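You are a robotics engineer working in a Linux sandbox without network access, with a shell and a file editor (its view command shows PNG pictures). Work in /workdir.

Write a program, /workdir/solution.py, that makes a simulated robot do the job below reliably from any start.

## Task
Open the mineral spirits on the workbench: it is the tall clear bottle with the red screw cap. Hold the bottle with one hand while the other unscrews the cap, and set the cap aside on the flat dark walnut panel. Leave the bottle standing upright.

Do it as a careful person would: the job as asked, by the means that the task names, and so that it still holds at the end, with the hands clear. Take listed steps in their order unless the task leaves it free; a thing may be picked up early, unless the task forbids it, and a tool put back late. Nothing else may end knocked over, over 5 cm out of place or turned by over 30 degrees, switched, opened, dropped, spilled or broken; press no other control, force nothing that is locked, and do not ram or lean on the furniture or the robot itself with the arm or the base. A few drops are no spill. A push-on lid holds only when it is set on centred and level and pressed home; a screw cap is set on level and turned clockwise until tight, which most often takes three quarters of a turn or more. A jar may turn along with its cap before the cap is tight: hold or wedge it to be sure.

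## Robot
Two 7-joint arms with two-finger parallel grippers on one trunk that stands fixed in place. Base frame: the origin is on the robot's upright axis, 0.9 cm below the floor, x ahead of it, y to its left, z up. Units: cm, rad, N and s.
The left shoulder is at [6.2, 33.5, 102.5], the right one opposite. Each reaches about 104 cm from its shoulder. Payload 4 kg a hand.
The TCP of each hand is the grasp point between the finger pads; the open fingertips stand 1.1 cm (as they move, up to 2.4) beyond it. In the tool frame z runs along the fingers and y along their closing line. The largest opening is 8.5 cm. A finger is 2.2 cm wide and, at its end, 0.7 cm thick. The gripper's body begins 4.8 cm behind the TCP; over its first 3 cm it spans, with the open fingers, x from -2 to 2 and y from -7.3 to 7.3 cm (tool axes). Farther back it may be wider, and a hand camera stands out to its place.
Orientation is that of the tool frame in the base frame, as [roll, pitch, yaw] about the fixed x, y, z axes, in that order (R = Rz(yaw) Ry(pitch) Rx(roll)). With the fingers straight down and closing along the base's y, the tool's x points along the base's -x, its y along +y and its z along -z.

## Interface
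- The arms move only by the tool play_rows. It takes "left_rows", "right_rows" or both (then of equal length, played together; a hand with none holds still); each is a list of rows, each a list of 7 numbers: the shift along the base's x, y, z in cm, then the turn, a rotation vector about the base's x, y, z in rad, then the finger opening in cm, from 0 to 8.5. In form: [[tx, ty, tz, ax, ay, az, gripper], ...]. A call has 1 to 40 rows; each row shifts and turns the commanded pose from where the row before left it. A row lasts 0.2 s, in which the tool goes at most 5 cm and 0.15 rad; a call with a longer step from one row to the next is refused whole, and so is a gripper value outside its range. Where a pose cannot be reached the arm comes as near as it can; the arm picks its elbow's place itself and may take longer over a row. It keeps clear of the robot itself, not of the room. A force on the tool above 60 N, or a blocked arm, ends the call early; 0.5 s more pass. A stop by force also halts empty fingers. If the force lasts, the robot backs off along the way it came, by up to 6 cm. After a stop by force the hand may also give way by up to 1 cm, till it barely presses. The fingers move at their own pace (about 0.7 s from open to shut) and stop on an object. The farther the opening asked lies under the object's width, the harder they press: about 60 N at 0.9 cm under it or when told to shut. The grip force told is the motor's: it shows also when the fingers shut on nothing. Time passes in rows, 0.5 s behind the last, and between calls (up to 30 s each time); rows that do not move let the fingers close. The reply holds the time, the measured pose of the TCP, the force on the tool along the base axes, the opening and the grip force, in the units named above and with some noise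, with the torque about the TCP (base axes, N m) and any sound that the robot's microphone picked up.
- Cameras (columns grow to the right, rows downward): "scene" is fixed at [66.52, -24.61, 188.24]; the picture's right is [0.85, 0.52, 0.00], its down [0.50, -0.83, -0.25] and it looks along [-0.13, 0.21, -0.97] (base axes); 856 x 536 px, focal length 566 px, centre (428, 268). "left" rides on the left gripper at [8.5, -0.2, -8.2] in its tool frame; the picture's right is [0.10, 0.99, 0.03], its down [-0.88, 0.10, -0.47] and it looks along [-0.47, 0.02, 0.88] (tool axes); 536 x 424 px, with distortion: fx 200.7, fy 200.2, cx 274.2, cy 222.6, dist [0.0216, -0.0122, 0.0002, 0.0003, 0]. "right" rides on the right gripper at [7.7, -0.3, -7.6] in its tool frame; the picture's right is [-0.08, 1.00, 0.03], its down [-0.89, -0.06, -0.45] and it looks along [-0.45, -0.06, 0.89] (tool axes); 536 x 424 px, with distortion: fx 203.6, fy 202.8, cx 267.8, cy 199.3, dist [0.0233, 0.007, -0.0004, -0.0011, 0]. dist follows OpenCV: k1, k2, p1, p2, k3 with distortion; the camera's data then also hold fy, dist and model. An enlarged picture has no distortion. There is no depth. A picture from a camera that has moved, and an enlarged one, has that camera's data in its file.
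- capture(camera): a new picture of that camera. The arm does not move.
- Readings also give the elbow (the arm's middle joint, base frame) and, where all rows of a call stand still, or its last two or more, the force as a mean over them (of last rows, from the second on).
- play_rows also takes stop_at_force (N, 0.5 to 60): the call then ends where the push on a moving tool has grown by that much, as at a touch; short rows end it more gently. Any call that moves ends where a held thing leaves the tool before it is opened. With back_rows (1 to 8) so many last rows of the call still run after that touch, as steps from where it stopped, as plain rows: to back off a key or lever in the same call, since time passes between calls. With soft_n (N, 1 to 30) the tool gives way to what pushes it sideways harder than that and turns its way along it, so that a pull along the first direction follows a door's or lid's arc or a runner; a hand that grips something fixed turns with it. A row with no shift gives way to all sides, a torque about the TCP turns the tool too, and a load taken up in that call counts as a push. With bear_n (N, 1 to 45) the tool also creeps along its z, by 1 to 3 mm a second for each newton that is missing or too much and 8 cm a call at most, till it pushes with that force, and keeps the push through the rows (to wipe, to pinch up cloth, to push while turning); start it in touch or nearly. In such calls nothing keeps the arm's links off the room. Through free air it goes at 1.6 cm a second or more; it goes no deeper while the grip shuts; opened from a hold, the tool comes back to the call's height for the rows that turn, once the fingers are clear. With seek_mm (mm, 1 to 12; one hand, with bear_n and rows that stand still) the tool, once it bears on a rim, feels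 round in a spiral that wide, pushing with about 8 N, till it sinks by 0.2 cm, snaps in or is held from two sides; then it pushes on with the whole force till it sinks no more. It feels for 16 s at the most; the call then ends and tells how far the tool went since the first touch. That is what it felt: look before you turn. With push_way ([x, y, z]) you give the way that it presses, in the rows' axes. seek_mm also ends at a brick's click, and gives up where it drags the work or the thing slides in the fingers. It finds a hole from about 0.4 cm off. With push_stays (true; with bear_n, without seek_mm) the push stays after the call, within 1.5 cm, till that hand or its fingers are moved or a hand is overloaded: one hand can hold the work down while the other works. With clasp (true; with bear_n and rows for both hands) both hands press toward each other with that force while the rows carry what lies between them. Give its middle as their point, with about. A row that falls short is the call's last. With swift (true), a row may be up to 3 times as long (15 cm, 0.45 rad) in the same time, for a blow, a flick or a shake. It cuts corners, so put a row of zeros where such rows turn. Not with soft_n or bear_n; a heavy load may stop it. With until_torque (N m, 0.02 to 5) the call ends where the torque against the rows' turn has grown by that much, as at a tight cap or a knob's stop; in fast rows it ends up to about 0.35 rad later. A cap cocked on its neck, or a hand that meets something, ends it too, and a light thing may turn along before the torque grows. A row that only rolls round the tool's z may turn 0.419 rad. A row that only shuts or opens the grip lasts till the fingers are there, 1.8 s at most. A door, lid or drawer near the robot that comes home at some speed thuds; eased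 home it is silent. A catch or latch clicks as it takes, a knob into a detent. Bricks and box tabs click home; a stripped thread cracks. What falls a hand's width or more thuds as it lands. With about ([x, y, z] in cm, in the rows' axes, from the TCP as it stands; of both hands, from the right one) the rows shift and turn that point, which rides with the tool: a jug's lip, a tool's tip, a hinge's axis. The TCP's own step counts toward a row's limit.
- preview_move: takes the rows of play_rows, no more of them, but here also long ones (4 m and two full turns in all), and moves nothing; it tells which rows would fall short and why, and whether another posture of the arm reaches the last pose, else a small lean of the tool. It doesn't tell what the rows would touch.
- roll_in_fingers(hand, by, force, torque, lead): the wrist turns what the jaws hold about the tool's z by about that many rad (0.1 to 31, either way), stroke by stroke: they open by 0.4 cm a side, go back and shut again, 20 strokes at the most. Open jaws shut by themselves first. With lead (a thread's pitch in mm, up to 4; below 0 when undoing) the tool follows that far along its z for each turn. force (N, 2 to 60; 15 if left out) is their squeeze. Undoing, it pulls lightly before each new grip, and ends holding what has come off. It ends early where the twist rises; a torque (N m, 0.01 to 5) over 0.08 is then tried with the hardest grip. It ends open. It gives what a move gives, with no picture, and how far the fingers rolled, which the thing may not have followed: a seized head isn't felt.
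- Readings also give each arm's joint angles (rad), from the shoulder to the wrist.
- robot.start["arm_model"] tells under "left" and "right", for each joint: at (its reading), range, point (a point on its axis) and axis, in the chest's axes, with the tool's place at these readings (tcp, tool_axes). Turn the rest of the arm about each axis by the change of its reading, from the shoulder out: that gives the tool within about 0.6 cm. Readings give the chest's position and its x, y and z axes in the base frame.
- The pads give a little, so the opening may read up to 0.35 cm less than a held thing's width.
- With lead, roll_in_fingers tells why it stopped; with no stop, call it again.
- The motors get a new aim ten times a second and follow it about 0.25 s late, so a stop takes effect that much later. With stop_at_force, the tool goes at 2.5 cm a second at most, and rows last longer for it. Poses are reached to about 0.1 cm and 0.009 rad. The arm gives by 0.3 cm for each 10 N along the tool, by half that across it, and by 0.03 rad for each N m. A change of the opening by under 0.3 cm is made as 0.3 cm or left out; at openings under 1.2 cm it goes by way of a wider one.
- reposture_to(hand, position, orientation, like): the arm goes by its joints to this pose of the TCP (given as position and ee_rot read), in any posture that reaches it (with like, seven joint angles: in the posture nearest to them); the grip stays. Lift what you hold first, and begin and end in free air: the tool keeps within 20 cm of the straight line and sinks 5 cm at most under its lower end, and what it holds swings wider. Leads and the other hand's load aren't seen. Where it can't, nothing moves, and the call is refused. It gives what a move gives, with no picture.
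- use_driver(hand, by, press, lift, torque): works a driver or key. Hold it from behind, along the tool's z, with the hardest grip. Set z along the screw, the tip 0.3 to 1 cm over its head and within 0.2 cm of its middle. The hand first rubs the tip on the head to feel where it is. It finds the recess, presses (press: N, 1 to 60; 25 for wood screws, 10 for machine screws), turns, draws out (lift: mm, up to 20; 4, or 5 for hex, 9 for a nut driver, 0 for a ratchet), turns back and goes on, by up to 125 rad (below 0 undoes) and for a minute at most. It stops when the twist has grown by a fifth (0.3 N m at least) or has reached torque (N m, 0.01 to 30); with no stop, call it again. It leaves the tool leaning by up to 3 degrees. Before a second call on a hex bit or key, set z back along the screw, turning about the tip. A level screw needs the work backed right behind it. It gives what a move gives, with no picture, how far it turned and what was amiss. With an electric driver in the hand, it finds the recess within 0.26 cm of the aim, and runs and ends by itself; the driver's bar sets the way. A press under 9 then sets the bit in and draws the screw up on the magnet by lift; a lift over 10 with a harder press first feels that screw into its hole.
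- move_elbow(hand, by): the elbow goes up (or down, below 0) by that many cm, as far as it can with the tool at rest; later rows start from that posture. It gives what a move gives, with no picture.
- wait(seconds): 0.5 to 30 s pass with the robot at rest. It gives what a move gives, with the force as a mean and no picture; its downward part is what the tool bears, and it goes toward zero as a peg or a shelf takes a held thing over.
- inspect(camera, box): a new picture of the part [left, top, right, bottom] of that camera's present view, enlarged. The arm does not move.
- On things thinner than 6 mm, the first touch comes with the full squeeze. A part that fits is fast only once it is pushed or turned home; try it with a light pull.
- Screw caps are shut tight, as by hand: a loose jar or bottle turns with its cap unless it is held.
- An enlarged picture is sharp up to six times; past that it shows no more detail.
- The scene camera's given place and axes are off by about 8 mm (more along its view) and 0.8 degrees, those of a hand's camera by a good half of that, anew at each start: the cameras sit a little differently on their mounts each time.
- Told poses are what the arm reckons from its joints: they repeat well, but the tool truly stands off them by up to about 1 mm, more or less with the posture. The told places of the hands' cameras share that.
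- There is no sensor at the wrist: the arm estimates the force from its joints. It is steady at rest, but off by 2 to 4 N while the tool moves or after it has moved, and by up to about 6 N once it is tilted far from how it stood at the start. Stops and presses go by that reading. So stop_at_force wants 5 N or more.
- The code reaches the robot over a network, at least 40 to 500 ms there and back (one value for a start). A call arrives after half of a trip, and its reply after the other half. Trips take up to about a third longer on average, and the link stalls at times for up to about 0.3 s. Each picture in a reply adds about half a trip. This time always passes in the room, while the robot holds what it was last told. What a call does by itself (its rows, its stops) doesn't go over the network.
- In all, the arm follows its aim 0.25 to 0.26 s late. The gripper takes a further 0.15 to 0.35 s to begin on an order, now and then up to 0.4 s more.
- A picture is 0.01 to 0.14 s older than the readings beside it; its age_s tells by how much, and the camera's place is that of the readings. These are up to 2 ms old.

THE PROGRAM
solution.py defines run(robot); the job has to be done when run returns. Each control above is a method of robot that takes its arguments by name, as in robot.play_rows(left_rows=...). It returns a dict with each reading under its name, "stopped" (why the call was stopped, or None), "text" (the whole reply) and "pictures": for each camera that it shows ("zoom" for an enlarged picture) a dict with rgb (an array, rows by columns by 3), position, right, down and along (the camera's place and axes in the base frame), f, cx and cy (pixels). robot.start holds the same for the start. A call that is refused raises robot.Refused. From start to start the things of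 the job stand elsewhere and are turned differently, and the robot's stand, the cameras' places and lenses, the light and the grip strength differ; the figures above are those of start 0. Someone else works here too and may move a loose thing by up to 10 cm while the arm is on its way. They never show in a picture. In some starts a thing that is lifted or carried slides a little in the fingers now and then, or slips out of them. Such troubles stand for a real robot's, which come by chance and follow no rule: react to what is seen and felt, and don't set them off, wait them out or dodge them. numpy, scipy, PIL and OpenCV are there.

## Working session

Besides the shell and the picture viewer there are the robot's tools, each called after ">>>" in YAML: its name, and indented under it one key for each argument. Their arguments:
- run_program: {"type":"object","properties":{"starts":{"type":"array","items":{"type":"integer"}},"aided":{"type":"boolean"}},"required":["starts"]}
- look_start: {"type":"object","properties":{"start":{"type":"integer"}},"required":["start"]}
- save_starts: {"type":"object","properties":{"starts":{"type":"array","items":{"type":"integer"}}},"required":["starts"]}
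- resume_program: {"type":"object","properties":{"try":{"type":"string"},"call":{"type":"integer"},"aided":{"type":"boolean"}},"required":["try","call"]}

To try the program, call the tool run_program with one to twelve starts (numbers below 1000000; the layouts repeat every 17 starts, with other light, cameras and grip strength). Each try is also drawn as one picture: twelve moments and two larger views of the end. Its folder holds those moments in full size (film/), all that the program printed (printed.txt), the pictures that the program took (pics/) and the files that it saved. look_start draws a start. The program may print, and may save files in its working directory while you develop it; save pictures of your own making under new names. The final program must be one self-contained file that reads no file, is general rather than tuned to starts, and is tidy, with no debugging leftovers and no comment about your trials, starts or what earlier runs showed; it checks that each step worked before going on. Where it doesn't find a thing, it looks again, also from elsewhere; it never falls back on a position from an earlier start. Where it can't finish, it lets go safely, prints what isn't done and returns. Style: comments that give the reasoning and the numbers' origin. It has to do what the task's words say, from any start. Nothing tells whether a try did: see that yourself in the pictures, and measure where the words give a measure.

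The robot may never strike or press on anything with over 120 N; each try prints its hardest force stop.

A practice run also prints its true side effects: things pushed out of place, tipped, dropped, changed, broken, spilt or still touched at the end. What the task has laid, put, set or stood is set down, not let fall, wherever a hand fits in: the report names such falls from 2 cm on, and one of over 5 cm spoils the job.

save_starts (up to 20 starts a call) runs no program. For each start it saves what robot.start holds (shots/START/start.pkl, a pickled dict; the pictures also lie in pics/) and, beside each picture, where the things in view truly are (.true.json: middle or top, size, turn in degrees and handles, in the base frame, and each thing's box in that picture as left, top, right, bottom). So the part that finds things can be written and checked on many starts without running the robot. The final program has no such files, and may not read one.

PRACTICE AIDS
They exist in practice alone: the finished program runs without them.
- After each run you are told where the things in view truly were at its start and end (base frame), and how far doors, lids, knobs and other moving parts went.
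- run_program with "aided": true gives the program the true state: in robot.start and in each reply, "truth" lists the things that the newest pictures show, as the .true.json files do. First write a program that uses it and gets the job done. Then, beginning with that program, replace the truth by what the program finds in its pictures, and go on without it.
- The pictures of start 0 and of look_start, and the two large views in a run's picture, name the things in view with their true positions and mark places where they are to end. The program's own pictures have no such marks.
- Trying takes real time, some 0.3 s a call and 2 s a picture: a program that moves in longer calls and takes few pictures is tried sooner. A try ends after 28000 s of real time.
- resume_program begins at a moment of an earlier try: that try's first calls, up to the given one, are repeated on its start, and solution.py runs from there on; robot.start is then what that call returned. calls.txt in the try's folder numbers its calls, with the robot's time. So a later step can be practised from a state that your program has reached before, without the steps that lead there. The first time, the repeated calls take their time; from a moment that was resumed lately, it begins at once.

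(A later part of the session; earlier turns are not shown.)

```bash
cd /workdir; f=runs/058_start5/sq.txt; sed -n '5,9p;51,55p' $f; echo ...; grep -n '!' $f | head -20
```

```text
0.27 0.1 3.5 7.81 7.54:7.52/1.5 7.25:7.28/4.6
0.27 0.1 3.5 7.92 7.65:7.64/0.1 7.37:7.39/4.0
0.27 0.1 3.5 7.92 7.65:7.64/0.3 7.37:7.39/3.1 7.12:7.16/7.4
0.27 0.1 3.5 7.85 7.58:7.56/1.5 7.29:7.32/4.7
0.27 0.1 3.5 8.07 7.80:7.81/0.2 7.54:7.52/1.5 7.25:7.28/5.0
0.27 0.1 9 7.92 7.65:7.64/0.1 7.37:7.32/0.2 7.05:7.09/2.9 6.82:6.84/7.3 6.57:6.69/11.4
0.27 0.1 9 7.85 7.58:7.85/0.1! 7.58:7.85/0.1! 7.58:7.85/0.0 7.58:7.85/0.0! 7.58:7.85/0.0! 7.58:7.85/0.1! 7.58:7.85/0.2 7.58:7.85/0.1! 7.58:7.85/0.0 7.58:7.85/0.0 7.58:7.85/0.1! 7.58:7.85/0.1! 7.58:7.85/0.0! 7.58:7.85/0.0 7.58:7.85/0.0! 7.58:7.85/0.1 7.58:7.85/0.0! 7.58:7.85/0.9! 7.58:7.85/0.2 7.58:7.85/0.0! 7.58:7.85/0.1! 7.58:7.85/0.2! 7.58:7.85/0.1 7.58:7.85/0.1! 7.58:7.85/0.1! 7.58:7.85/0.3 7.58:7.85/0.1! 7.58:7.85/0.1! 7.58:7.85/0.0 7.58:7.85/0.1! 7.58:7.85/0.1 7.58:7.85/0.0! 7.58:7.85/0.1! 7.58:7.85/0.4 7.58:7.85/0.0 7.58:7.85/0.0 7.58:7.85/0.1! 7.58:7.85/0.0! 7.58:7.85/0.1! 7.58:7.85/0.6! 7.58:7.85/0.3 7.58:7.85/0.1 7.58:7.85/0.1 7.58:7.85/0.0 7.58:7.85/0.1 7.58:7.85/0.0! 7.58:7.85/0.1 7.58:7.85/0.1! 7.58:7.85/0.1! 7.58:7.85/0.4! 7.58:7.85/0.0! 7.58:7.85/0.7 7.58:7.85/0.2! 7.58:7.85/0.0! 7.58:7.85/0.2! 7.58:7.85/0.0! 7.58:7.85/0.0! 7.58:7.85/0.0! 7.58:7.85/0.0! 7.58:7.85/0.0! 7.58:7.85/0.0! 7.58:7.85/0.0! 7.58:7.85/0.3! 7.58:7.85/0.0! 7.58:7.85/0.1! 7.58:7.85/0.1! 7.58:7.85/0.1! 7.58:7.85/0.3! 7.58:7.85/0.1! 7.58:7.85/0.1! 7.58:7.85/0.1! 7.58:7.85/0.1! 7.58:7.85/0.0! 7.58:7.85/0.1! 7.58:7.85/0.1! 7.58:7.85/0.1! 7.58:7.85/0.0! 7.58:7.85/0.1 7.58:7.85/0.0! 7.58:7.85/0.0! 7.58:7.85/0.0! 7.58:7.85/0.1! 7.58:7.85/0.0! 7.58:7.85/0.0! 7.58:7.85/0.0! 7.58:7.85/0.1!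 7.58:7.85/0.2! 7.58:7.85/0.1! 7.58:7.85/0.0! 7.58:7.85/0.3 7.58:7.85/0.0! 7.58:7.85/0.2 7.58:7.85/0.2! 7.58:7.85/0.0! 7.58:7.85/0.0! 7.58:7.85/0.0! 7.58:7.85/0.3! 7.58:7.85/0.1! 7.58:7.85/0.2! 7.58:7.85/0.1 7.58:7.85/0.1! 7.58:7.85/0.1! 7.58:7.85/0.0! 7.58:7.85/0.1! 7.58:7.85/0.1! 7.58:7.85/0.1! 7.58:7.85/0.1 7.58:7.85/0.0! 7.58:7.85/0.0! 7.58:7.85/0.0! 7.58:7.85/0.1! 7.58:7.85/0.1 7.58:7.85/0.0 7.58:7.85/0.1! 7.58:7.85/0.1! 7.58:7.85/0.2! 7.58:7.85/0.1! 7.58:7.85/0.3! 7.58:7.85/0.0! 7.58:7.85/0.4! 7.58:7.85/0.1! 7.58:7.85/0.4! 7.58:7.85/0.2! 7.58:7.81/0.1! 7.54:7.52/0.3 7.25:7.24/1.6 6.97:6.99/4.2 6.72:6.80/8.7 6.53:6.63/13.3
0.27 0.1 9 8.00 7.73:7.71/0.0 7.44:7.39/0.1 7.12:7.16/1.8 6.89:6.92/6.0 6.65:6.73/10.1
0.27 0.1 9 7.92 7.65:7.60/0.0 7.33:7.32/0.1 7.05:7.05/3.0 6.78:6.84/7.0 6.57:6.69/12.1
0.27 0.1 9 8.11 7.84:7.85/0.1 7.58:7.85/0.2! 7.58:7.85/0.0 7.58:7.85/0.0! 7.58:7.85/0.1 7.58:7.85/0.0! 7.58:7.85/0.1! 7.58:7.85/0.0 7.58:7.85/0.0! 7.58:7.85/0.0! 7.58:7.85/0.5! 7.58:7.85/0.1! 7.58:7.85/0.0! 7.58:7.85/0.0! 7.58:7.85/0.1 7.58:7.85/0.0! 7.58:7.85/0.0! 7.58:7.85/0.1! 7.58:7.85/0.0 7.58:7.85/0.1! 7.58:7.85/0.0! 7.58:7.85/0.1! 7.58:7.85/0.0! 7.58:7.85/0.1! 7.58:7.85/0.4 7.58:7.85/0.0! 7.58:7.85/0.0 7.58:7.85/0.0! 7.58:7.85/0.0 7.58:7.85/0.0 7.58:7.85/0.1! 7.58:7.85/0.0! 7.58:7.85/0.1! 7.58:7.85/0.0 7.58:7.85/0.1! 7.58:7.85/0.0! 7.58:7.85/0.1! 7.58:7.85/0.1! 7.58:7.85/0.0! 7.58:7.85/0.1! 7.58:7.85/0.1! 7.58:7.85/0.0 7.58:7.85/0.0 7.58:7.85/0.1! 7.58:7.85/0.1 7.58:7.85/0.0 7.58:7.85/0.0 7.58:7.85/0.1! 7.58:7.85/0.1! 7.58:7.85/0.1! 7.58:7.85/0.1! 7.58:7.85/0.0! 7.58:7.85/0.6! 7.58:7.85/0.1! 7.58:7.85/0.0 7.58:7.85/0.0! 7.58:7.85/0.3! 7.58:7.85/0.0! 7.58:7.85/0.2! 7.58:7.85/0.3! 7.58:7.85/0.9! 7.58:7.85/0.1! 7.58:7.85/0.3! 7.58:7.85/0.1! 7.58:7.85/0.1! 7.58:7.85/0.0 7.58:7.85/0.0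 7.58:7.85/0.0! 7.58:7.85/0.0! 7.58:7.85/0.0! 7.58:7.85/0.0! 7.58:7.85/0.0 7.58:7.85/0.0! 7.58:7.85/0.0 7.58:7.85/0.0! 7.58:7.85/0.0! 7.58:7.85/0.5 7.58:7.85/0.2! 7.58:7.85/0.4! 7.58:7.85/0.2 7.58:7.85/0.0! 7.58:7.85/0.0! 7.58:7.85/0.0 7.58:7.85/0.0! 7.58:7.85/0.1! 7.58:7.85/0.7! 7.58:7.85/0.4! 7.58:7.85/0.1! 7.58:7.85/0.1! 7.58:7.85/0.1! 7.58:7.85/0.0! 7.58:7.85/0.2 7.58:7.85/0.0! 7.58:7.85/0.0! 7.58:7.85/0.0! 7.58:7.85/0.2 7.58:7.85/0.2 7.58:7.85/0.1! 7.58:7.85/0.1! 7.58:7.85/0.0! 7.58:7.85/0.0 7.58:7.85/0.1! 7.58:7.85/0.0! 7.58:7.85/0.0 7.58:7.85/0.0! 7.58:7.85/0.0! 7.58:7.85/0.2! 7.58:7.85/0.1! 7.58:7.85/0.0 7.58:7.85/0.6! 7.58:7.85/0.1! 7.58:7.85/0.0! 7.58:7.85/0.1! 7.58:7.85/0.1 7.58:7.85/0.0! 7.58:7.85/0.2! 7.58:7.85/0.9 7.58:7.85/0.1! 7.58:7.85/0.1! 7.58:7.85/0.1 7.58:7.85/0.1! 7.58:7.85/0.0 7.58:7.85/0.0! 7.58:7.85/0.0! 7.58:7.85/0.1! 7.58:7.85/0.0! 7.58:7.85/0.1! 7.58:7.85/0.0! 7.58:7.85/0.1! 7.58:7.85/0.1! 7.58:7.85/0.1! 7.58:7.85/0.0! 7.58:7.85/0.0! 7.58:7.85/0.1! 7.58:7.85/0.2! 7.58:7.85/0.1 7.58:7.85/0.1! 7.58:7.85/0.1 7.58:7.81/0.0 7.54:7.52/0.0 7.25:7.24/1.2 6.97:6.99/4.3 6.72:6.80/9.1
...
28:0.27 0.1 3.5 8.07 7.80:7.81/0.1 7.54:7.81/0.1! 7.54:7.81/0.2! 7.54:7.81/0.1 7.54:7.81/0.0! 7.54:7.81/0.1! 7.54:7.81/0.1! 7.54:7.81/0.1! 7.54:7.81/0.0 7.54:7.81/0.1! 7.54:7.81/0.1! 7.54:7.81/0.1! 7.54:7.81/0.0 7.54:7.81/0.0! 7.54:7.81/0.1! 7.54:7.81/0.1 7.54:7.81/0.1! 7.54:7.81/0.1! 7.54:7.81/0.0 7.54:7.81/0.0 7.54:7.81/0.0! 7.54:7.81/0.0 7.54:7.81/0.0! 7.54:7.81/0.1 7.54:7.81/0.0! 7.54:7.75/0.1 7.48:7.49/0.1 7.22:7.20/1.5 6.93:6.95/5.3
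29:0.27 0.1 3.5 7.85 7.58:7.85/0.0! 7.58:7.85/0.0! 7.58:7.85/0.0 7.58:7.85/0.1! 7.58:7.85/0.1! 7.58:7.85/0.0! 7.58:7.85/0.0! 7.58:7.85/0.2! 7.58:7.85/0.0! 7.58:7.85/0.0 7.58:7.85/0.1! 7.58:7.85/0.0! 7.58:7.85/0.0 7.58:7.85/0.0 7.58:7.85/0.1! 7.58:7.85/0.1! 7.58:7.85/0.1! 7.58:7.85/0.1 7.58:7.85/0.0 7.58:7.85/0.0! 7.58:7.85/0.1! 7.58:7.85/0.1 7.58:7.85/0.1 7.58:7.85/0.1! 7.58:7.85/0.0 7.58:7.85/0.0! 7.58:7.85/0.1! 7.58:7.85/0.0! 7.58:7.85/0.2! 7.58:7.85/0.0! 7.58:7.85/0.1! 7.58:7.85/0.1 7.58:7.85/0.1! 7.58:7.85/0.0! 7.58:7.85/0.1! 7.58:7.85/0.2 7.58:7.85/0.2! 7.58:7.85/0.1! 7.58:7.85/0.1 7.58:7.85/0.0! 7.58:7.85/0.1! 7.58:7.85/0.2 7.58:7.85/0.1! 7.58:7.85/0.4! 7.58:7.85/0.1! 7.58:7.85/0.3! 7.58:7.85/0.1! 7.58:7.85/0.4! 7.58:7.85/0.1! 7.58:7.85/0.1! 7.58:7.85/0.1! 7.58:7.85/0.1! 7.58:7.85/0.0 7.58:7.85/0.0! 7.58:7.85/0.1 7.58:7.85/0.0! 7.58:7.85/0.1! 7.58:7.85/0.0! 7.58:7.85/0.1! 7.58:7.85/0.1! 7.58:7.85/0.0 7.58:7.85/0.0! 7.58:7.85/0.0! 7.58:7.85/0.0! 7.58:7.85/0.1! 7.58:7.85/0.1 7.58:7.85/0.1! 7.58:7.85/0.0 7.58:7.85/0.0! 7.58:7.85/0.0! 7.58:7.85/0.1! 7.58:7.85/0.1! 7.58:7.85/0.2! 7.58:7.85/0.1! 7.58:7.85/0.0 7.58:7.85/0.1! 7.58:7.85/0.0 7.58:7.85/0.0 7.58:7.85/0.0! 7.58:7.85/0.1! 7.58:7.85/0.0! 7.58:7.85/0.1! 7.58:7.85/0.0 7.58:7.85/0.1! 7.58:7.85/0.0! 7.58:7.85/0.2! 7.58:7.85/0.1 7.58:7.85/0.0! 7.58:7.85/0.0! 7.58:7.85/0.0! 7.58:7.85/0.0! 7.58:7.85/0.1! 7.58:7.85/0.0! 7.58:7.85/0.1! 7.58:7.85/0.2! 7.58:7.85/0.1! 7.58:7.85/0.0! 7.58:7.85/0.0! 7.58:7.85/0.2 7.58:7.85/0.1! 7.58:7.85/0.0! 7.58:7.85/0.1! 7.58:7.85/0.1! 7.58:7.85/0.5! 7.58:7.85/0.0! 7.58:7.85/0.2 7.58:7.85/0.1 7.58:7.85/0.1 7.58:7.85/0.0! 7.58:7.85/0.0! 7.58:7.85/0.1! 7.58:7.85/0.1! 7.58:7.85/0.1! 7.58:7.85/0.0! 7.58:7.85/0.0! 7.58:7.85/0.0 7.58:7.85/0.6 7.58:7.85/0.1! 7.58:7.85/0.2 7.58:7.85/0.0 7.58:7.85/0.3!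 7.58:7.85/0.1! 7.58:7.85/0.0! 7.58:7.85/0.1! 7.58:7.85/0.1 7.58:7.85/0.1 7.58:7.85/0.0 7.58:7.85/0.1 7.58:7.85/0.0! 7.58:7.85/0.0 7.58:7.81/0.1! 7.54:7.52/0.2 7.25:7.24/1.5 6.97:6.99/3.9
30:0.27 0.1 3.5 8.07 7.80:7.81/0.2 7.54:7.81/0.2! 7.54:7.81/0.1! 7.54:7.81/0.1! 7.54:7.81/0.0 7.54:7.81/0.0! 7.54:7.81/0.1! 7.54:7.81/0.0! 7.54:7.81/0.1! 7.54:7.81/0.1! 7.54:7.81/0.1! 7.54:7.81/0.4! 7.54:7.81/0.2 7.54:7.81/0.3! 7.54:7.81/0.0! 7.54:7.81/0.1! 7.54:7.81/0.1 7.54:7.81/0.0! 7.54:7.81/0.2! 7.54:7.81/0.3! 7.54:7.81/0.0! 7.54:7.81/0.0 7.54:7.81/0.2! 7.54:7.81/0.1 7.54:7.81/0.1! 7.54:7.81/0.0! 7.54:7.81/0.0! 7.54:7.81/0.2 7.54:7.81/0.1! 7.54:7.81/0.3! 7.54:7.81/0.1! 7.54:7.81/0.2! 7.54:7.81/0.0! 7.54:7.81/0.1! 7.54:7.81/0.1! 7.54:7.81/0.0! 7.54:7.75/0.0! 7.48:7.49/0.1 7.22:7.20/1.3 6.93:6.95/5.1
32:0.27 0.1 3.5 7.85 7.58:7.85/0.0! 7.58:7.85/0.1! 7.58:7.85/0.0! 7.58:7.85/0.4! 7.58:7.85/0.2! 7.58:7.85/0.1 7.58:7.85/0.0 7.58:7.85/0.0 7.58:7.85/0.0 7.58:7.85/0.1! 7.58:7.85/0.1 7.58:7.85/0.1! 7.58:7.85/0.1! 7.58:7.85/0.0! 7.58:7.85/0.1! 7.58:7.85/0.0! 7.58:7.85/0.1 7.58:7.85/0.0! 7.58:7.85/0.0! 7.58:7.85/0.0! 7.58:7.85/0.0! 7.58:7.85/0.0! 7.58:7.85/0.0 7.58:7.85/0.0! 7.58:7.85/0.1 7.58:7.85/0.0! 7.58:7.85/0.1! 7.58:7.85/0.0! 7.58:7.85/0.1! 7.58:7.85/0.2 7.58:7.85/0.1 7.58:7.85/0.1 7.58:7.85/0.1 7.58:7.85/0.0! 7.58:7.85/0.1 7.58:7.85/0.2 7.58:7.85/0.1! 7.58:7.85/0.1! 7.58:7.85/0.6! 7.58:7.85/0.0 7.58:7.85/0.0! 7.58:7.85/0.0 7.58:7.85/0.1 7.58:7.85/0.2! 7.58:7.85/0.1 7.58:7.85/0.0! 7.58:7.85/0.1 7.58:7.85/0.0! 7.58:7.85/0.0! 7.58:7.85/0.1! 7.58:7.85/0.0! 7.58:7.85/0.1 7.58:7.85/0.6! 7.58:7.85/0.0 7.58:7.85/0.1! 7.58:7.85/0.1 7.58:7.85/0.0! 7.58:7.85/0.2! 7.58:7.85/0.3! 7.58:7.85/0.0! 7.58:7.85/0.0! 7.58:7.85/0.1! 7.58:7.85/0.1! 7.58:7.85/0.1! 7.58:7.85/0.1 7.58:7.85/0.0! 7.58:7.85/0.0!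 7.58:7.85/0.0 7.58:7.85/0.1! 7.58:7.85/0.0 7.58:7.85/0.0! 7.58:7.85/0.1! 7.58:7.85/0.2 7.58:7.85/0.3! 7.58:7.85/0.0! 7.58:7.85/0.1! 7.58:7.85/0.1! 7.58:7.85/0.0! 7.58:7.85/0.0! 7.58:7.85/0.1! 7.58:7.85/0.0! 7.58:7.85/0.0! 7.58:7.85/0.1 7.58:7.85/0.1! 7.58:7.85/0.1! 7.58:7.85/0.1! 7.58:7.85/0.3! 7.58:7.85/0.9! 7.58:7.85/0.1! 7.58:7.85/0.0! 7.58:7.85/0.0! 7.58:7.85/0.0 7.58:7.85/0.1! 7.58:7.85/0.0 7.58:7.85/0.1! 7.58:7.85/0.2 7.58:7.85/0.0! 7.58:7.85/0.0! 7.58:7.85/0.0! 7.58:7.85/0.0! 7.58:7.85/0.0! 7.58:7.85/0.0! 7.58:7.85/0.2! 7.58:7.85/0.0! 7.58:7.85/0.1! 7.58:7.85/0.0! 7.58:7.85/0.0 7.58:7.85/0.0! 7.58:7.85/0.0! 7.58:7.85/0.0! 7.58:7.85/0.1! 7.58:7.85/0.3 7.58:7.85/0.1! 7.58:7.85/0.0! 7.58:7.85/0.2 7.58:7.85/0.0! 7.58:7.85/0.0! 7.58:7.85/0.1! 7.58:7.85/0.2! 7.58:7.85/0.1! 7.58:7.85/0.1 7.58:7.85/0.0! 7.58:7.85/0.0! 7.58:7.85/0.1! 7.58:7.85/0.1! 7.58:7.85/0.2! 7.58:7.85/0.0 7.58:7.85/0.1! 7.58:7.85/0.0! 7.58:7.85/0.0! 7.58:7.81/0.0 7.54:7.52/0.1 7.25:7.24/0.8 6.97:6.99/4.8
34:0.27 0.1 3.5 8.11 7.84:7.85/0.2 7.58:7.85/0.4! 7.58:7.85/0.3! 7.58:7.85/0.1! 7.58:7.85/0.0 7.58:7.85/0.7! 7.58:7.85/0.0 7.58:7.85/0.2! 7.58:7.85/0.0 7.58:7.85/0.4! 7.58:7.85/0.1! 7.58:7.85/0.1 7.58:7.85/0.0! 7.58:7.85/0.1 7.58:7.85/0.8 7.58:7.85/0.0! 7.58:7.85/0.1! 7.58:7.85/0.0 7.58:7.85/0.1! 7.58:7.85/0.1 7.58:7.85/0.1! 7.58:7.85/0.1! 7.58:7.85/0.1! 7.58:7.85/0.0 7.58:7.85/0.0! 7.58:7.85/0.0 7.58:7.85/0.4! 7.58:7.85/0.1 7.58:7.85/0.0! 7.58:7.85/0.0! 7.58:7.85/0.1 7.58:7.81/0.1! 7.54:7.52/0.0 7.25:7.24/1.6 6.97:6.99/4.4
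39:0.27 0.1 3.5 8.04 7.77:8.00/0.0! 7.73:7.71/0.1 7.44:7.39/0.0 7.12:7.16/2.8 6.89:6.92/8.2
48:0.27 0.1 3.5 7.85 7.58:7.85/0.1 7.58:7.85/0.0! 7.58:7.85/0.0! 7.58:7.85/0.0! 7.58:7.85/0.0! 7.58:7.85/0.0 7.58:7.85/0.5! 7.58:7.85/0.0! 7.58:7.85/0.2! 7.58:7.85/0.5! 7.58:7.85/0.1! 7.58:7.85/0.2! 7.58:7.85/0.0! 7.58:7.85/0.0! 7.58:7.85/0.1 7.58:7.85/0.1! 7.58:7.85/0.1! 7.58:7.85/0.2 7.58:7.85/0.0 7.58:7.85/0.1 7.58:7.85/0.1! 7.58:7.85/0.1! 7.58:7.85/0.1! 7.58:7.85/0.0 7.58:7.85/0.4! 7.58:7.85/0.1! 7.58:7.85/0.2 7.58:7.85/0.1! 7.58:7.85/0.0! 7.58:7.85/0.1! 7.58:7.85/0.1 7.58:7.85/0.1 7.58:7.85/0.1 7.58:7.85/0.8 7.58:7.85/0.1! 7.58:7.85/0.2 7.58:7.85/0.1! 7.58:7.85/0.0 7.58:7.85/0.0! 7.58:7.85/0.1! 7.58:7.85/0.0! 7.58:7.85/0.1! 7.58:7.85/0.0 7.58:7.85/0.0! 7.58:7.85/0.3! 7.58:7.85/0.1! 7.58:7.85/0.1! 7.58:7.85/0.0! 7.58:7.85/0.1! 7.58:7.85/0.0 7.58:7.85/0.1 7.58:7.85/0.1! 7.58:7.85/0.0 7.58:7.85/0.0! 7.58:7.85/0.0! 7.58:7.85/0.1! 7.58:7.85/0.0! 7.58:7.85/0.1! 7.58:7.85/0.0! 7.58:7.85/0.0! 7.58:7.85/0.0! 7.58:7.85/0.1 7.58:7.85/0.5! 7.58:7.85/0.1 7.58:7.85/0.0! 7.58:7.85/0.1! 7.58:7.85/0.4! 7.58:7.85/0.3! 7.58:7.85/0.1! 7.58:7.85/0.0 7.58:7.85/0.0! 7.58:7.85/0.0! 7.58:7.85/0.1 7.58:7.85/0.0! 7.58:7.85/0.1! 7.58:7.85/0.1! 7.58:7.85/0.0! 7.58:7.85/0.1! 7.58:7.85/0.1 7.58:7.85/0.1 7.58:7.85/0.4! 7.58:7.81/0.1! 7.54:7.52/0.3 7.25:7.24/1.3 6.97:6.99/3.7
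52:0.27 0.1 9 7.85 7.58:7.85/0.1! 7.58:7.85/0.1! 7.58:7.85/0.0 7.58:7.85/0.0! 7.58:7.85/0.0! 7.58:7.85/0.1! 7.58:7.85/0.2 7.58:7.85/0.1! 7.58:7.85/0.0 7.58:7.85/0.0 7.58:7.85/0.1! 7.58:7.85/0.1! 7.58:7.85/0.0! 7.58:7.85/0.0 7.58:7.85/0.0! 7.58:7.85/0.1 7.58:7.85/0.0! 7.58:7.85/0.9! 7.58:7.85/0.2 7.58:7.85/0.0! 7.58:7.85/0.1! 7.58:7.85/0.2! 7.58:7.85/0.1 7.58:7.85/0.1! 7.58:7.85/0.1! 7.58:7.85/0.3 7.58:7.85/0.1! 7.58:7.85/0.1! 7.58:7.85/0.0 7.58:7.85/0.1! 7.58:7.85/0.1 7.58:7.85/0.0! 7.58:7.85/0.1! 7.58:7.85/0.4 7.58:7.85/0.0 7.58:7.85/0.0 7.58:7.85/0.1! 7.58:7.85/0.0! 7.58:7.85/0.1! 7.58:7.85/0.6! 7.58:7.85/0.3 7.58:7.85/0.1 7.58:7.85/0.1 7.58:7.85/0.0 7.58:7.85/0.1 7.58:7.85/0.0! 7.58:7.85/0.1 7.58:7.85/0.1! 7.58:7.85/0.1! 7.58:7.85/0.4! 7.58:7.85/0.0! 7.58:7.85/0.7 7.58:7.85/0.2! 7.58:7.85/0.0! 7.58:7.85/0.2! 7.58:7.85/0.0! 7.58:7.85/0.0! 7.58:7.85/0.0! 7.58:7.85/0.0! 7.58:7.85/0.0! 7.58:7.85/0.0! 7.58:7.85/0.0! 7.58:7.85/0.3! 7.58:7.85/0.0! 7.58:7.85/0.1! 7.58:7.85/0.1! 7.58:7.85/0.1! 7.58:7.85/0.3! 7.58:7.85/0.1! 7.58:7.85/0.1! 7.58:7.85/0.1! 7.58:7.85/0.1! 7.58:7.85/0.0! 7.58:7.85/0.1! 7.58:7.85/0.1! 7.58:7.85/0.1! 7.58:7.85/0.0! 7.58:7.85/0.1 7.58:7.85/0.0! 7.58:7.85/0.0! 7.58:7.85/0.0! 7.58:7.85/0.1! 7.58:7.85/0.0! 7.58:7.85/0.0! 7.58:7.85/0.0! 7.58:7.85/0.1! 7.58:7.85/0.2! 7.58:7.85/0.1! 7.58:7.85/0.0! 7.58:7.85/0.3 7.58:7.85/0.0! 7.58:7.85/0.2 7.58:7.85/0.2! 7.58:7.85/0.0! 7.58:7.85/0.0! 7.58:7.85/0.0! 7.58:7.85/0.3! 7.58:7.85/0.1! 7.58:7.85/0.2! 7.58:7.85/0.1 7.58:7.85/0.1! 7.58:7.85/0.1! 7.58:7.85/0.0! 7.58:7.85/0.1! 7.58:7.85/0.1! 7.58:7.85/0.1! 7.58:7.85/0.1 7.58:7.85/0.0! 7.58:7.85/0.0! 7.58:7.85/0.0! 7.58:7.85/0.1! 7.58:7.85/0.1 7.58:7.85/0.0 7.58:7.85/0.1! 7.58:7.85/0.1! 7.58:7.85/0.2! 7.58:7.85/0.1! 7.58:7.85/0.3! 7.58:7.85/0.0! 7.58:7.85/0.4! 7.58:7.85/0.1!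 7.58:7.85/0.4! 7.58:7.85/0.2! 7.58:7.81/0.1! 7.54:7.52/0.3 7.25:7.24/1.6 6.97:6.99/4.2 6.72:6.80/8.7 6.53:6.63/13.3
55:0.27 0.1 9 8.11 7.84:7.85/0.1 7.58:7.85/0.2! 7.58:7.85/0.0 7.58:7.85/0.0! 7.58:7.85/0.1 7.58:7.85/0.0! 7.58:7.85/0.1! 7.58:7.85/0.0 7.58:7.85/0.0! 7.58:7.85/0.0! 7.58:7.85/0.5! 7.58:7.85/0.1! 7.58:7.85/0.0! 7.58:7.85/0.0! 7.58:7.85/0.1 7.58:7.85/0.0! 7.58:7.85/0.0! 7.58:7.85/0.1! 7.58:7.85/0.0 7.58:7.85/0.1! 7.58:7.85/0.0! 7.58:7.85/0.1! 7.58:7.85/0.0! 7.58:7.85/0.1! 7.58:7.85/0.4 7.58:7.85/0.0! 7.58:7.85/0.0 7.58:7.85/0.0! 7.58:7.85/0.0 7.58:7.85/0.0 7.58:7.85/0.1! 7.58:7.85/0.0! 7.58:7.85/0.1! 7.58:7.85/0.0 7.58:7.85/0.1! 7.58:7.85/0.0! 7.58:7.85/0.1! 7.58:7.85/0.1! 7.58:7.85/0.0! 7.58:7.85/0.1! 7.58:7.85/0.1! 7.58:7.85/0.0 7.58:7.85/0.0 7.58:7.85/0.1! 7.58:7.85/0.1 7.58:7.85/0.0 7.58:7.85/0.0 7.58:7.85/0.1! 7.58:7.85/0.1! 7.58:7.85/0.1! 7.58:7.85/0.1! 7.58:7.85/0.0! 7.58:7.85/0.6! 7.58:7.85/0.1! 7.58:7.85/0.0 7.58:7.85/0.0! 7.58:7.85/0.3! 7.58:7.85/0.0! 7.58:7.85/0.2! 7.58:7.85/0.3! 7.58:7.85/0.9! 7.58:7.85/0.1! 7.58:7.85/0.3! 7.58:7.85/0.1! 7.58:7.85/0.1! 7.58:7.85/0.0 7.58:7.85/0.0 7.58:7.85/0.0! 7.58:7.85/0.0! 7.58:7.85/0.0! 7.58:7.85/0.0! 7.58:7.85/0.0 7.58:7.85/0.0! 7.58:7.85/0.0 7.58:7.85/0.0! 7.58:7.85/0.0! 7.58:7.85/0.5 7.58:7.85/0.2! 7.58:7.85/0.4! 7.58:7.85/0.2 7.58:7.85/0.0! 7.58:7.85/0.0! 7.58:7.85/0.0 7.58:7.85/0.0! 7.58:7.85/0.1! 7.58:7.85/0.7! 7.58:7.85/0.4! 7.58:7.85/0.1! 7.58:7.85/0.1! 7.58:7.85/0.1! 7.58:7.85/0.0! 7.58:7.85/0.2 7.58:7.85/0.0! 7.58:7.85/0.0! 7.58:7.85/0.0! 7.58:7.85/0.2 7.58:7.85/0.2 7.58:7.85/0.1! 7.58:7.85/0.1! 7.58:7.85/0.0! 7.58:7.85/0.0 7.58:7.85/0.1! 7.58:7.85/0.0! 7.58:7.85/0.0 7.58:7.85/0.0! 7.58:7.85/0.0! 7.58:7.85/0.2! 7.58:7.85/0.1! 7.58:7.85/0.0 7.58:7.85/0.6! 7.58:7.85/0.1! 7.58:7.85/0.0! 7.58:7.85/0.1!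 7.58:7.85/0.1 7.58:7.85/0.0! 7.58:7.85/0.2! 7.58:7.85/0.9 7.58:7.85/0.1! 7.58:7.85/0.1! 7.58:7.85/0.1 7.58:7.85/0.1! 7.58:7.85/0.0 7.58:7.85/0.0! 7.58:7.85/0.0! 7.58:7.85/0.1! 7.58:7.85/0.0! 7.58:7.85/0.1! 7.58:7.85/0.0! 7.58:7.85/0.1! 7.58:7.85/0.1! 7.58:7.85/0.1! 7.58:7.85/0.0! 7.58:7.85/0.0! 7.58:7.85/0.1! 7.58:7.85/0.2! 7.58:7.85/0.1 7.58:7.85/0.1! 7.58:7.85/0.1 7.58:7.81/0.0 7.54:7.52/0.0 7.25:7.24/1.2 6.97:6.99/4.3 6.72:6.80/9.1
63:0.27 0.1 9 8.04 7.77:8.00/0.0! 7.73:7.71/0.0 7.44:7.45/0.0 7.18:7.16/1.7 6.89:6.92/5.8 6.65:6.73/10.2
67:0.27 0.1 9 8.11 7.84:7.85/0.0 7.58:7.85/0.7! 7.58:7.85/0.0! 7.58:7.85/0.1! 7.58:7.85/0.0! 7.58:7.85/0.1! 7.58:7.85/0.1 7.58:7.85/0.0! 7.58:7.85/0.0! 7.58:7.85/0.0 7.58:7.85/0.1 7.58:7.85/0.2! 7.58:7.85/0.1! 7.58:7.85/0.1! 7.58:7.85/0.1! 7.58:7.85/0.0! 7.58:7.85/0.0! 7.58:7.85/0.1 7.58:7.85/0.1! 7.58:7.85/0.1! 7.58:7.85/0.1 7.58:7.85/0.1! 7.58:7.85/0.0! 7.58:7.85/0.0 7.58:7.85/0.1 7.58:7.85/0.1! 7.58:7.85/0.1 7.58:7.85/0.2! 7.58:7.85/0.1! 7.58:7.85/0.0! 7.58:7.85/0.0! 7.58:7.85/0.1 7.58:7.85/0.1 7.58:7.85/0.1! 7.58:7.81/0.0! 7.54:7.52/0.1 7.25:7.24/1.0 6.97:6.99/3.9 6.72:6.80/8.8 6.53:6.63/13.4
69:0.27 0.1 9 8.11 7.84:7.85/0.0 7.58:7.85/0.7! 7.58:7.85/0.0! 7.58:7.85/0.0 7.58:7.85/0.0! 7.58:7.85/0.0! 7.58:7.85/0.2! 7.58:7.85/0.0 7.58:7.85/0.1! 7.58:7.85/0.0! 7.58:7.85/0.1! 7.58:7.85/0.1 7.58:7.85/0.0! 7.58:7.85/0.1 7.58:7.85/0.1 7.58:7.85/0.0! 7.58:7.85/0.2 7.58:7.85/0.0 7.58:7.85/0.1! 7.58:7.85/0.2! 7.58:7.85/0.1 7.58:7.85/0.0! 7.58:7.85/0.0! 7.58:7.85/0.0 7.58:7.85/0.0! 7.58:7.85/0.1 7.58:7.85/0.1 7.58:7.85/0.0 7.58:7.85/0.1! 7.58:7.85/0.2! 7.58:7.81/0.0 7.54:7.52/0.2 7.25:7.24/1.1 6.97:7.05/0.5 6.78:6.80/3.8 6.53:6.59/8.7
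72:0.27 0.1 9 8.11 7.84:7.85/0.0 7.58:7.85/0.1! 7.58:7.85/0.3! 7.58:7.85/0.0! 7.58:7.85/0.1! 7.58:7.85/0.1! 7.58:7.85/0.2! 7.58:7.85/0.1! 7.58:7.85/0.1! 7.58:7.85/0.1 7.58:7.85/0.0 7.58:7.85/0.0! 7.58:7.85/0.1! 7.58:7.85/0.1 7.58:7.85/0.0! 7.58:7.85/0.3! 7.58:7.85/0.1! 7.58:7.85/0.0! 7.58:7.85/0.1! 7.58:7.85/0.1! 7.58:7.85/0.0! 7.58:7.85/0.1! 7.58:7.85/0.4! 7.58:7.85/0.1! 7.58:7.85/0.0! 7.58:7.85/0.0! 7.58:7.85/0.0! 7.58:7.85/0.1! 7.58:7.85/0.1 7.58:7.85/0.3 7.58:7.85/0.0! 7.58:7.85/0.0! 7.58:7.85/0.1! 7.58:7.85/0.1! 7.58:7.85/0.0 7.58:7.85/0.1! 7.58:7.81/0.0! 7.54:7.52/0.5 7.25:7.24/0.0 6.97:6.95/2.2 6.68:6.73/6.1 6.46:6.52/10.0
73:0.27 0.1 9 8.04 7.77:8.04/0.1! 7.77:8.00/0.0! 7.73:7.71/0.0 7.44:7.39/0.1 7.12:7.12/0.5 6.85:6.88/3.7 6.61:6.63/7.5 6.36:6.40/15.7
75:0.27 0.1 9 7.85 7.58:7.85/0.1! 7.58:7.85/0.1! 7.58:7.85/0.0! 7.58:7.85/0.1! 7.58:7.85/0.5 7.58:7.85/0.1 7.58:7.85/0.2! 7.58:7.85/0.1! 7.58:7.85/0.1! 7.58:7.85/0.0! 7.58:7.85/0.1! 7.58:7.85/0.0! 7.58:7.85/0.1! 7.58:7.85/0.1! 7.58:7.85/0.1 7.58:7.85/0.0! 7.58:7.85/0.0 7.58:7.85/0.1! 7.58:7.85/0.1! 7.58:7.85/0.0! 7.58:7.85/0.0! 7.58:7.85/0.0 7.58:7.85/0.1 7.58:7.85/0.0 7.58:7.85/0.0! 7.58:7.85/0.0! 7.58:7.85/0.2! 7.58:7.85/0.1! 7.58:7.85/0.3! 7.58:7.85/0.0! 7.58:7.85/0.1! 7.58:7.85/0.0! 7.58:7.85/0.0! 7.58:7.85/0.5 7.58:7.85/0.1! 7.58:7.85/0.1! 7.58:7.85/0.0! 7.58:7.85/0.1! 7.58:7.85/0.0 7.58:7.85/0.0! 7.58:7.85/0.1 7.58:7.85/0.1! 7.58:7.85/0.1 7.58:7.85/0.1! 7.58:7.85/0.0! 7.58:7.85/0.1! 7.58:7.85/0.1! 7.58:7.85/0.0 7.58:7.85/0.1 7.58:7.81/0.1! 7.54:7.52/0.0 7.25:7.24/0.1 6.97:6.95/2.1 6.68:6.73/5.9 6.46:6.52/10.5
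77:0.27 0.1 9 7.85 7.58:7.85/0.0! 7.58:7.85/0.0! 7.58:7.85/0.1! 7.58:7.85/0.0! 7.58:7.85/0.0 7.58:7.85/0.1! 7.58:7.85/0.1! 7.58:7.85/0.0! 7.58:7.85/0.0 7.58:7.85/0.0! 7.58:7.85/0.0! 7.58:7.85/0.1! 7.58:7.85/0.2! 7.58:7.85/0.1 7.58:7.85/0.0! 7.58:7.85/0.0 7.58:7.85/0.1! 7.58:7.85/0.6! 7.58:7.85/0.1! 7.58:7.85/0.0! 7.58:7.85/0.0 7.58:7.85/0.2! 7.58:7.85/0.3! 7.58:7.85/0.1 7.58:7.85/0.0! 7.58:7.85/0.0! 7.58:7.85/0.0 7.58:7.85/0.1! 7.58:7.85/0.0! 7.58:7.85/0.0! 7.58:7.85/0.1! 7.58:7.85/0.1! 7.58:7.85/0.0! 7.58:7.85/0.1 7.58:7.85/0.0! 7.58:7.85/0.0! 7.58:7.85/0.0! 7.58:7.85/0.6! 7.58:7.85/0.1! 7.58:7.85/0.1 7.58:7.85/0.0! 7.58:7.85/0.0! 7.58:7.85/0.1! 7.58:7.85/0.0! 7.58:7.85/0.0! 7.58:7.85/0.0! 7.58:7.85/0.0 7.58:7.85/0.0 7.58:7.85/0.0! 7.58:7.85/0.1! 7.58:7.85/0.0 7.58:7.85/0.1! 7.58:7.85/0.0! 7.58:7.85/0.1! 7.58:7.85/0.0 7.58:7.85/0.1! 7.58:7.85/0.1! 7.58:7.85/0.2! 7.58:7.85/0.1! 7.58:7.85/0.1! 7.58:7.85/0.0 7.58:7.85/0.0! 7.58:7.85/0.1! 7.58:7.85/0.1! 7.58:7.85/0.1! 7.58:7.85/0.1! 7.58:7.85/0.0 7.58:7.85/0.0 7.58:7.85/0.0! 7.58:7.85/0.1 7.58:7.85/0.0! 7.58:7.85/0.0! 7.58:7.85/0.0! 7.58:7.85/0.1! 7.58:7.85/0.1! 7.58:7.85/0.3! 7.58:7.85/0.0 7.58:7.85/0.1! 7.58:7.85/0.1! 7.58:7.85/0.1 7.58:7.85/0.1! 7.58:7.85/0.0! 7.58:7.85/0.0 7.58:7.81/0.1 7.54:7.52/0.1 7.25:7.20/0.1 6.93:6.92/2.0 6.65:6.73/5.8 6.46:6.52/10.3
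80:0.27 0.1 9 8.11 7.84:7.85/0.0 7.58:7.85/0.0! 7.58:7.85/0.0! 7.58:7.85/0.2! 7.58:7.85/0.1 7.58:7.85/0.2 7.58:7.85/0.0 7.58:7.85/0.0 7.58:7.85/0.0! 7.58:7.85/0.1! 7.58:7.85/0.1! 7.58:7.85/0.0! 7.58:7.85/0.1! 7.58:7.85/0.4 7.58:7.85/0.2 7.58:7.85/0.0 7.58:7.85/0.1! 7.58:7.85/0.1 7.58:7.85/0.4! 7.58:7.85/0.1 7.58:7.85/0.1! 7.58:7.85/0.4 7.58:7.85/0.1! 7.58:7.85/0.1! 7.58:7.85/0.1! 7.58:7.85/0.1! 7.58:7.85/0.1 7.58:7.85/0.2! 7.58:7.85/0.2! 7.58:7.85/0.1! 7.58:7.85/0.1! 7.58:7.85/0.0! 7.58:7.85/0.1 7.58:7.85/0.1! 7.58:7.85/0.0! 7.58:7.85/0.1! 7.58:7.85/0.0! 7.58:7.85/0.0! 7.58:7.85/0.1! 7.58:7.85/0.0! 7.58:7.85/0.1! 7.58:7.85/0.0! 7.58:7.85/0.0! 7.58:7.85/0.0! 7.58:7.85/0.0! 7.58:7.85/0.1 7.58:7.85/0.1! 7.58:7.85/0.0! 7.58:7.85/0.1! 7.58:7.85/0.0 7.58:7.85/0.0 7.58:7.85/0.1 7.58:7.85/0.1! 7.58:7.85/0.0! 7.58:7.85/0.2 7.58:7.85/0.1! 7.58:7.85/0.0 7.58:7.81/0.0! 7.54:7.52/0.0 7.25:7.20/0.1 6.93:6.95/2.0 6.68:6.73/5.6 6.46:6.52/10.6
81:0.27 0.1 9 7.81 7.54:7.52/0.5 7.25:7.20/0.0 6.93:6.95/2.5 6.68:6.80/0.3! 6.53:6.63/7.6 6.36:6.48/12.4
84:0.27 0.1 9 8.07 7.80:7.81/0.4 7.54:7.81/0.3 7.54:7.75/0.0! 7.48:7.49/0.3 7.22:7.20/0.1 6.93:6.92/2.8 6.65:6.69/7.0 6.42:6.52/12.0
85:0.27 0.1 9 8.07 7.80:7.81/0.1 7.54:7.81/0.0! 7.54:7.81/0.0 7.54:7.81/0.0! 7.54:7.81/0.1 7.54:7.75/0.1! 7.48:7.49/0.1 7.22:7.16/0.1 6.89:6.92/2.3 6.65:6.69/6.8 6.42:6.52/11.4
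```

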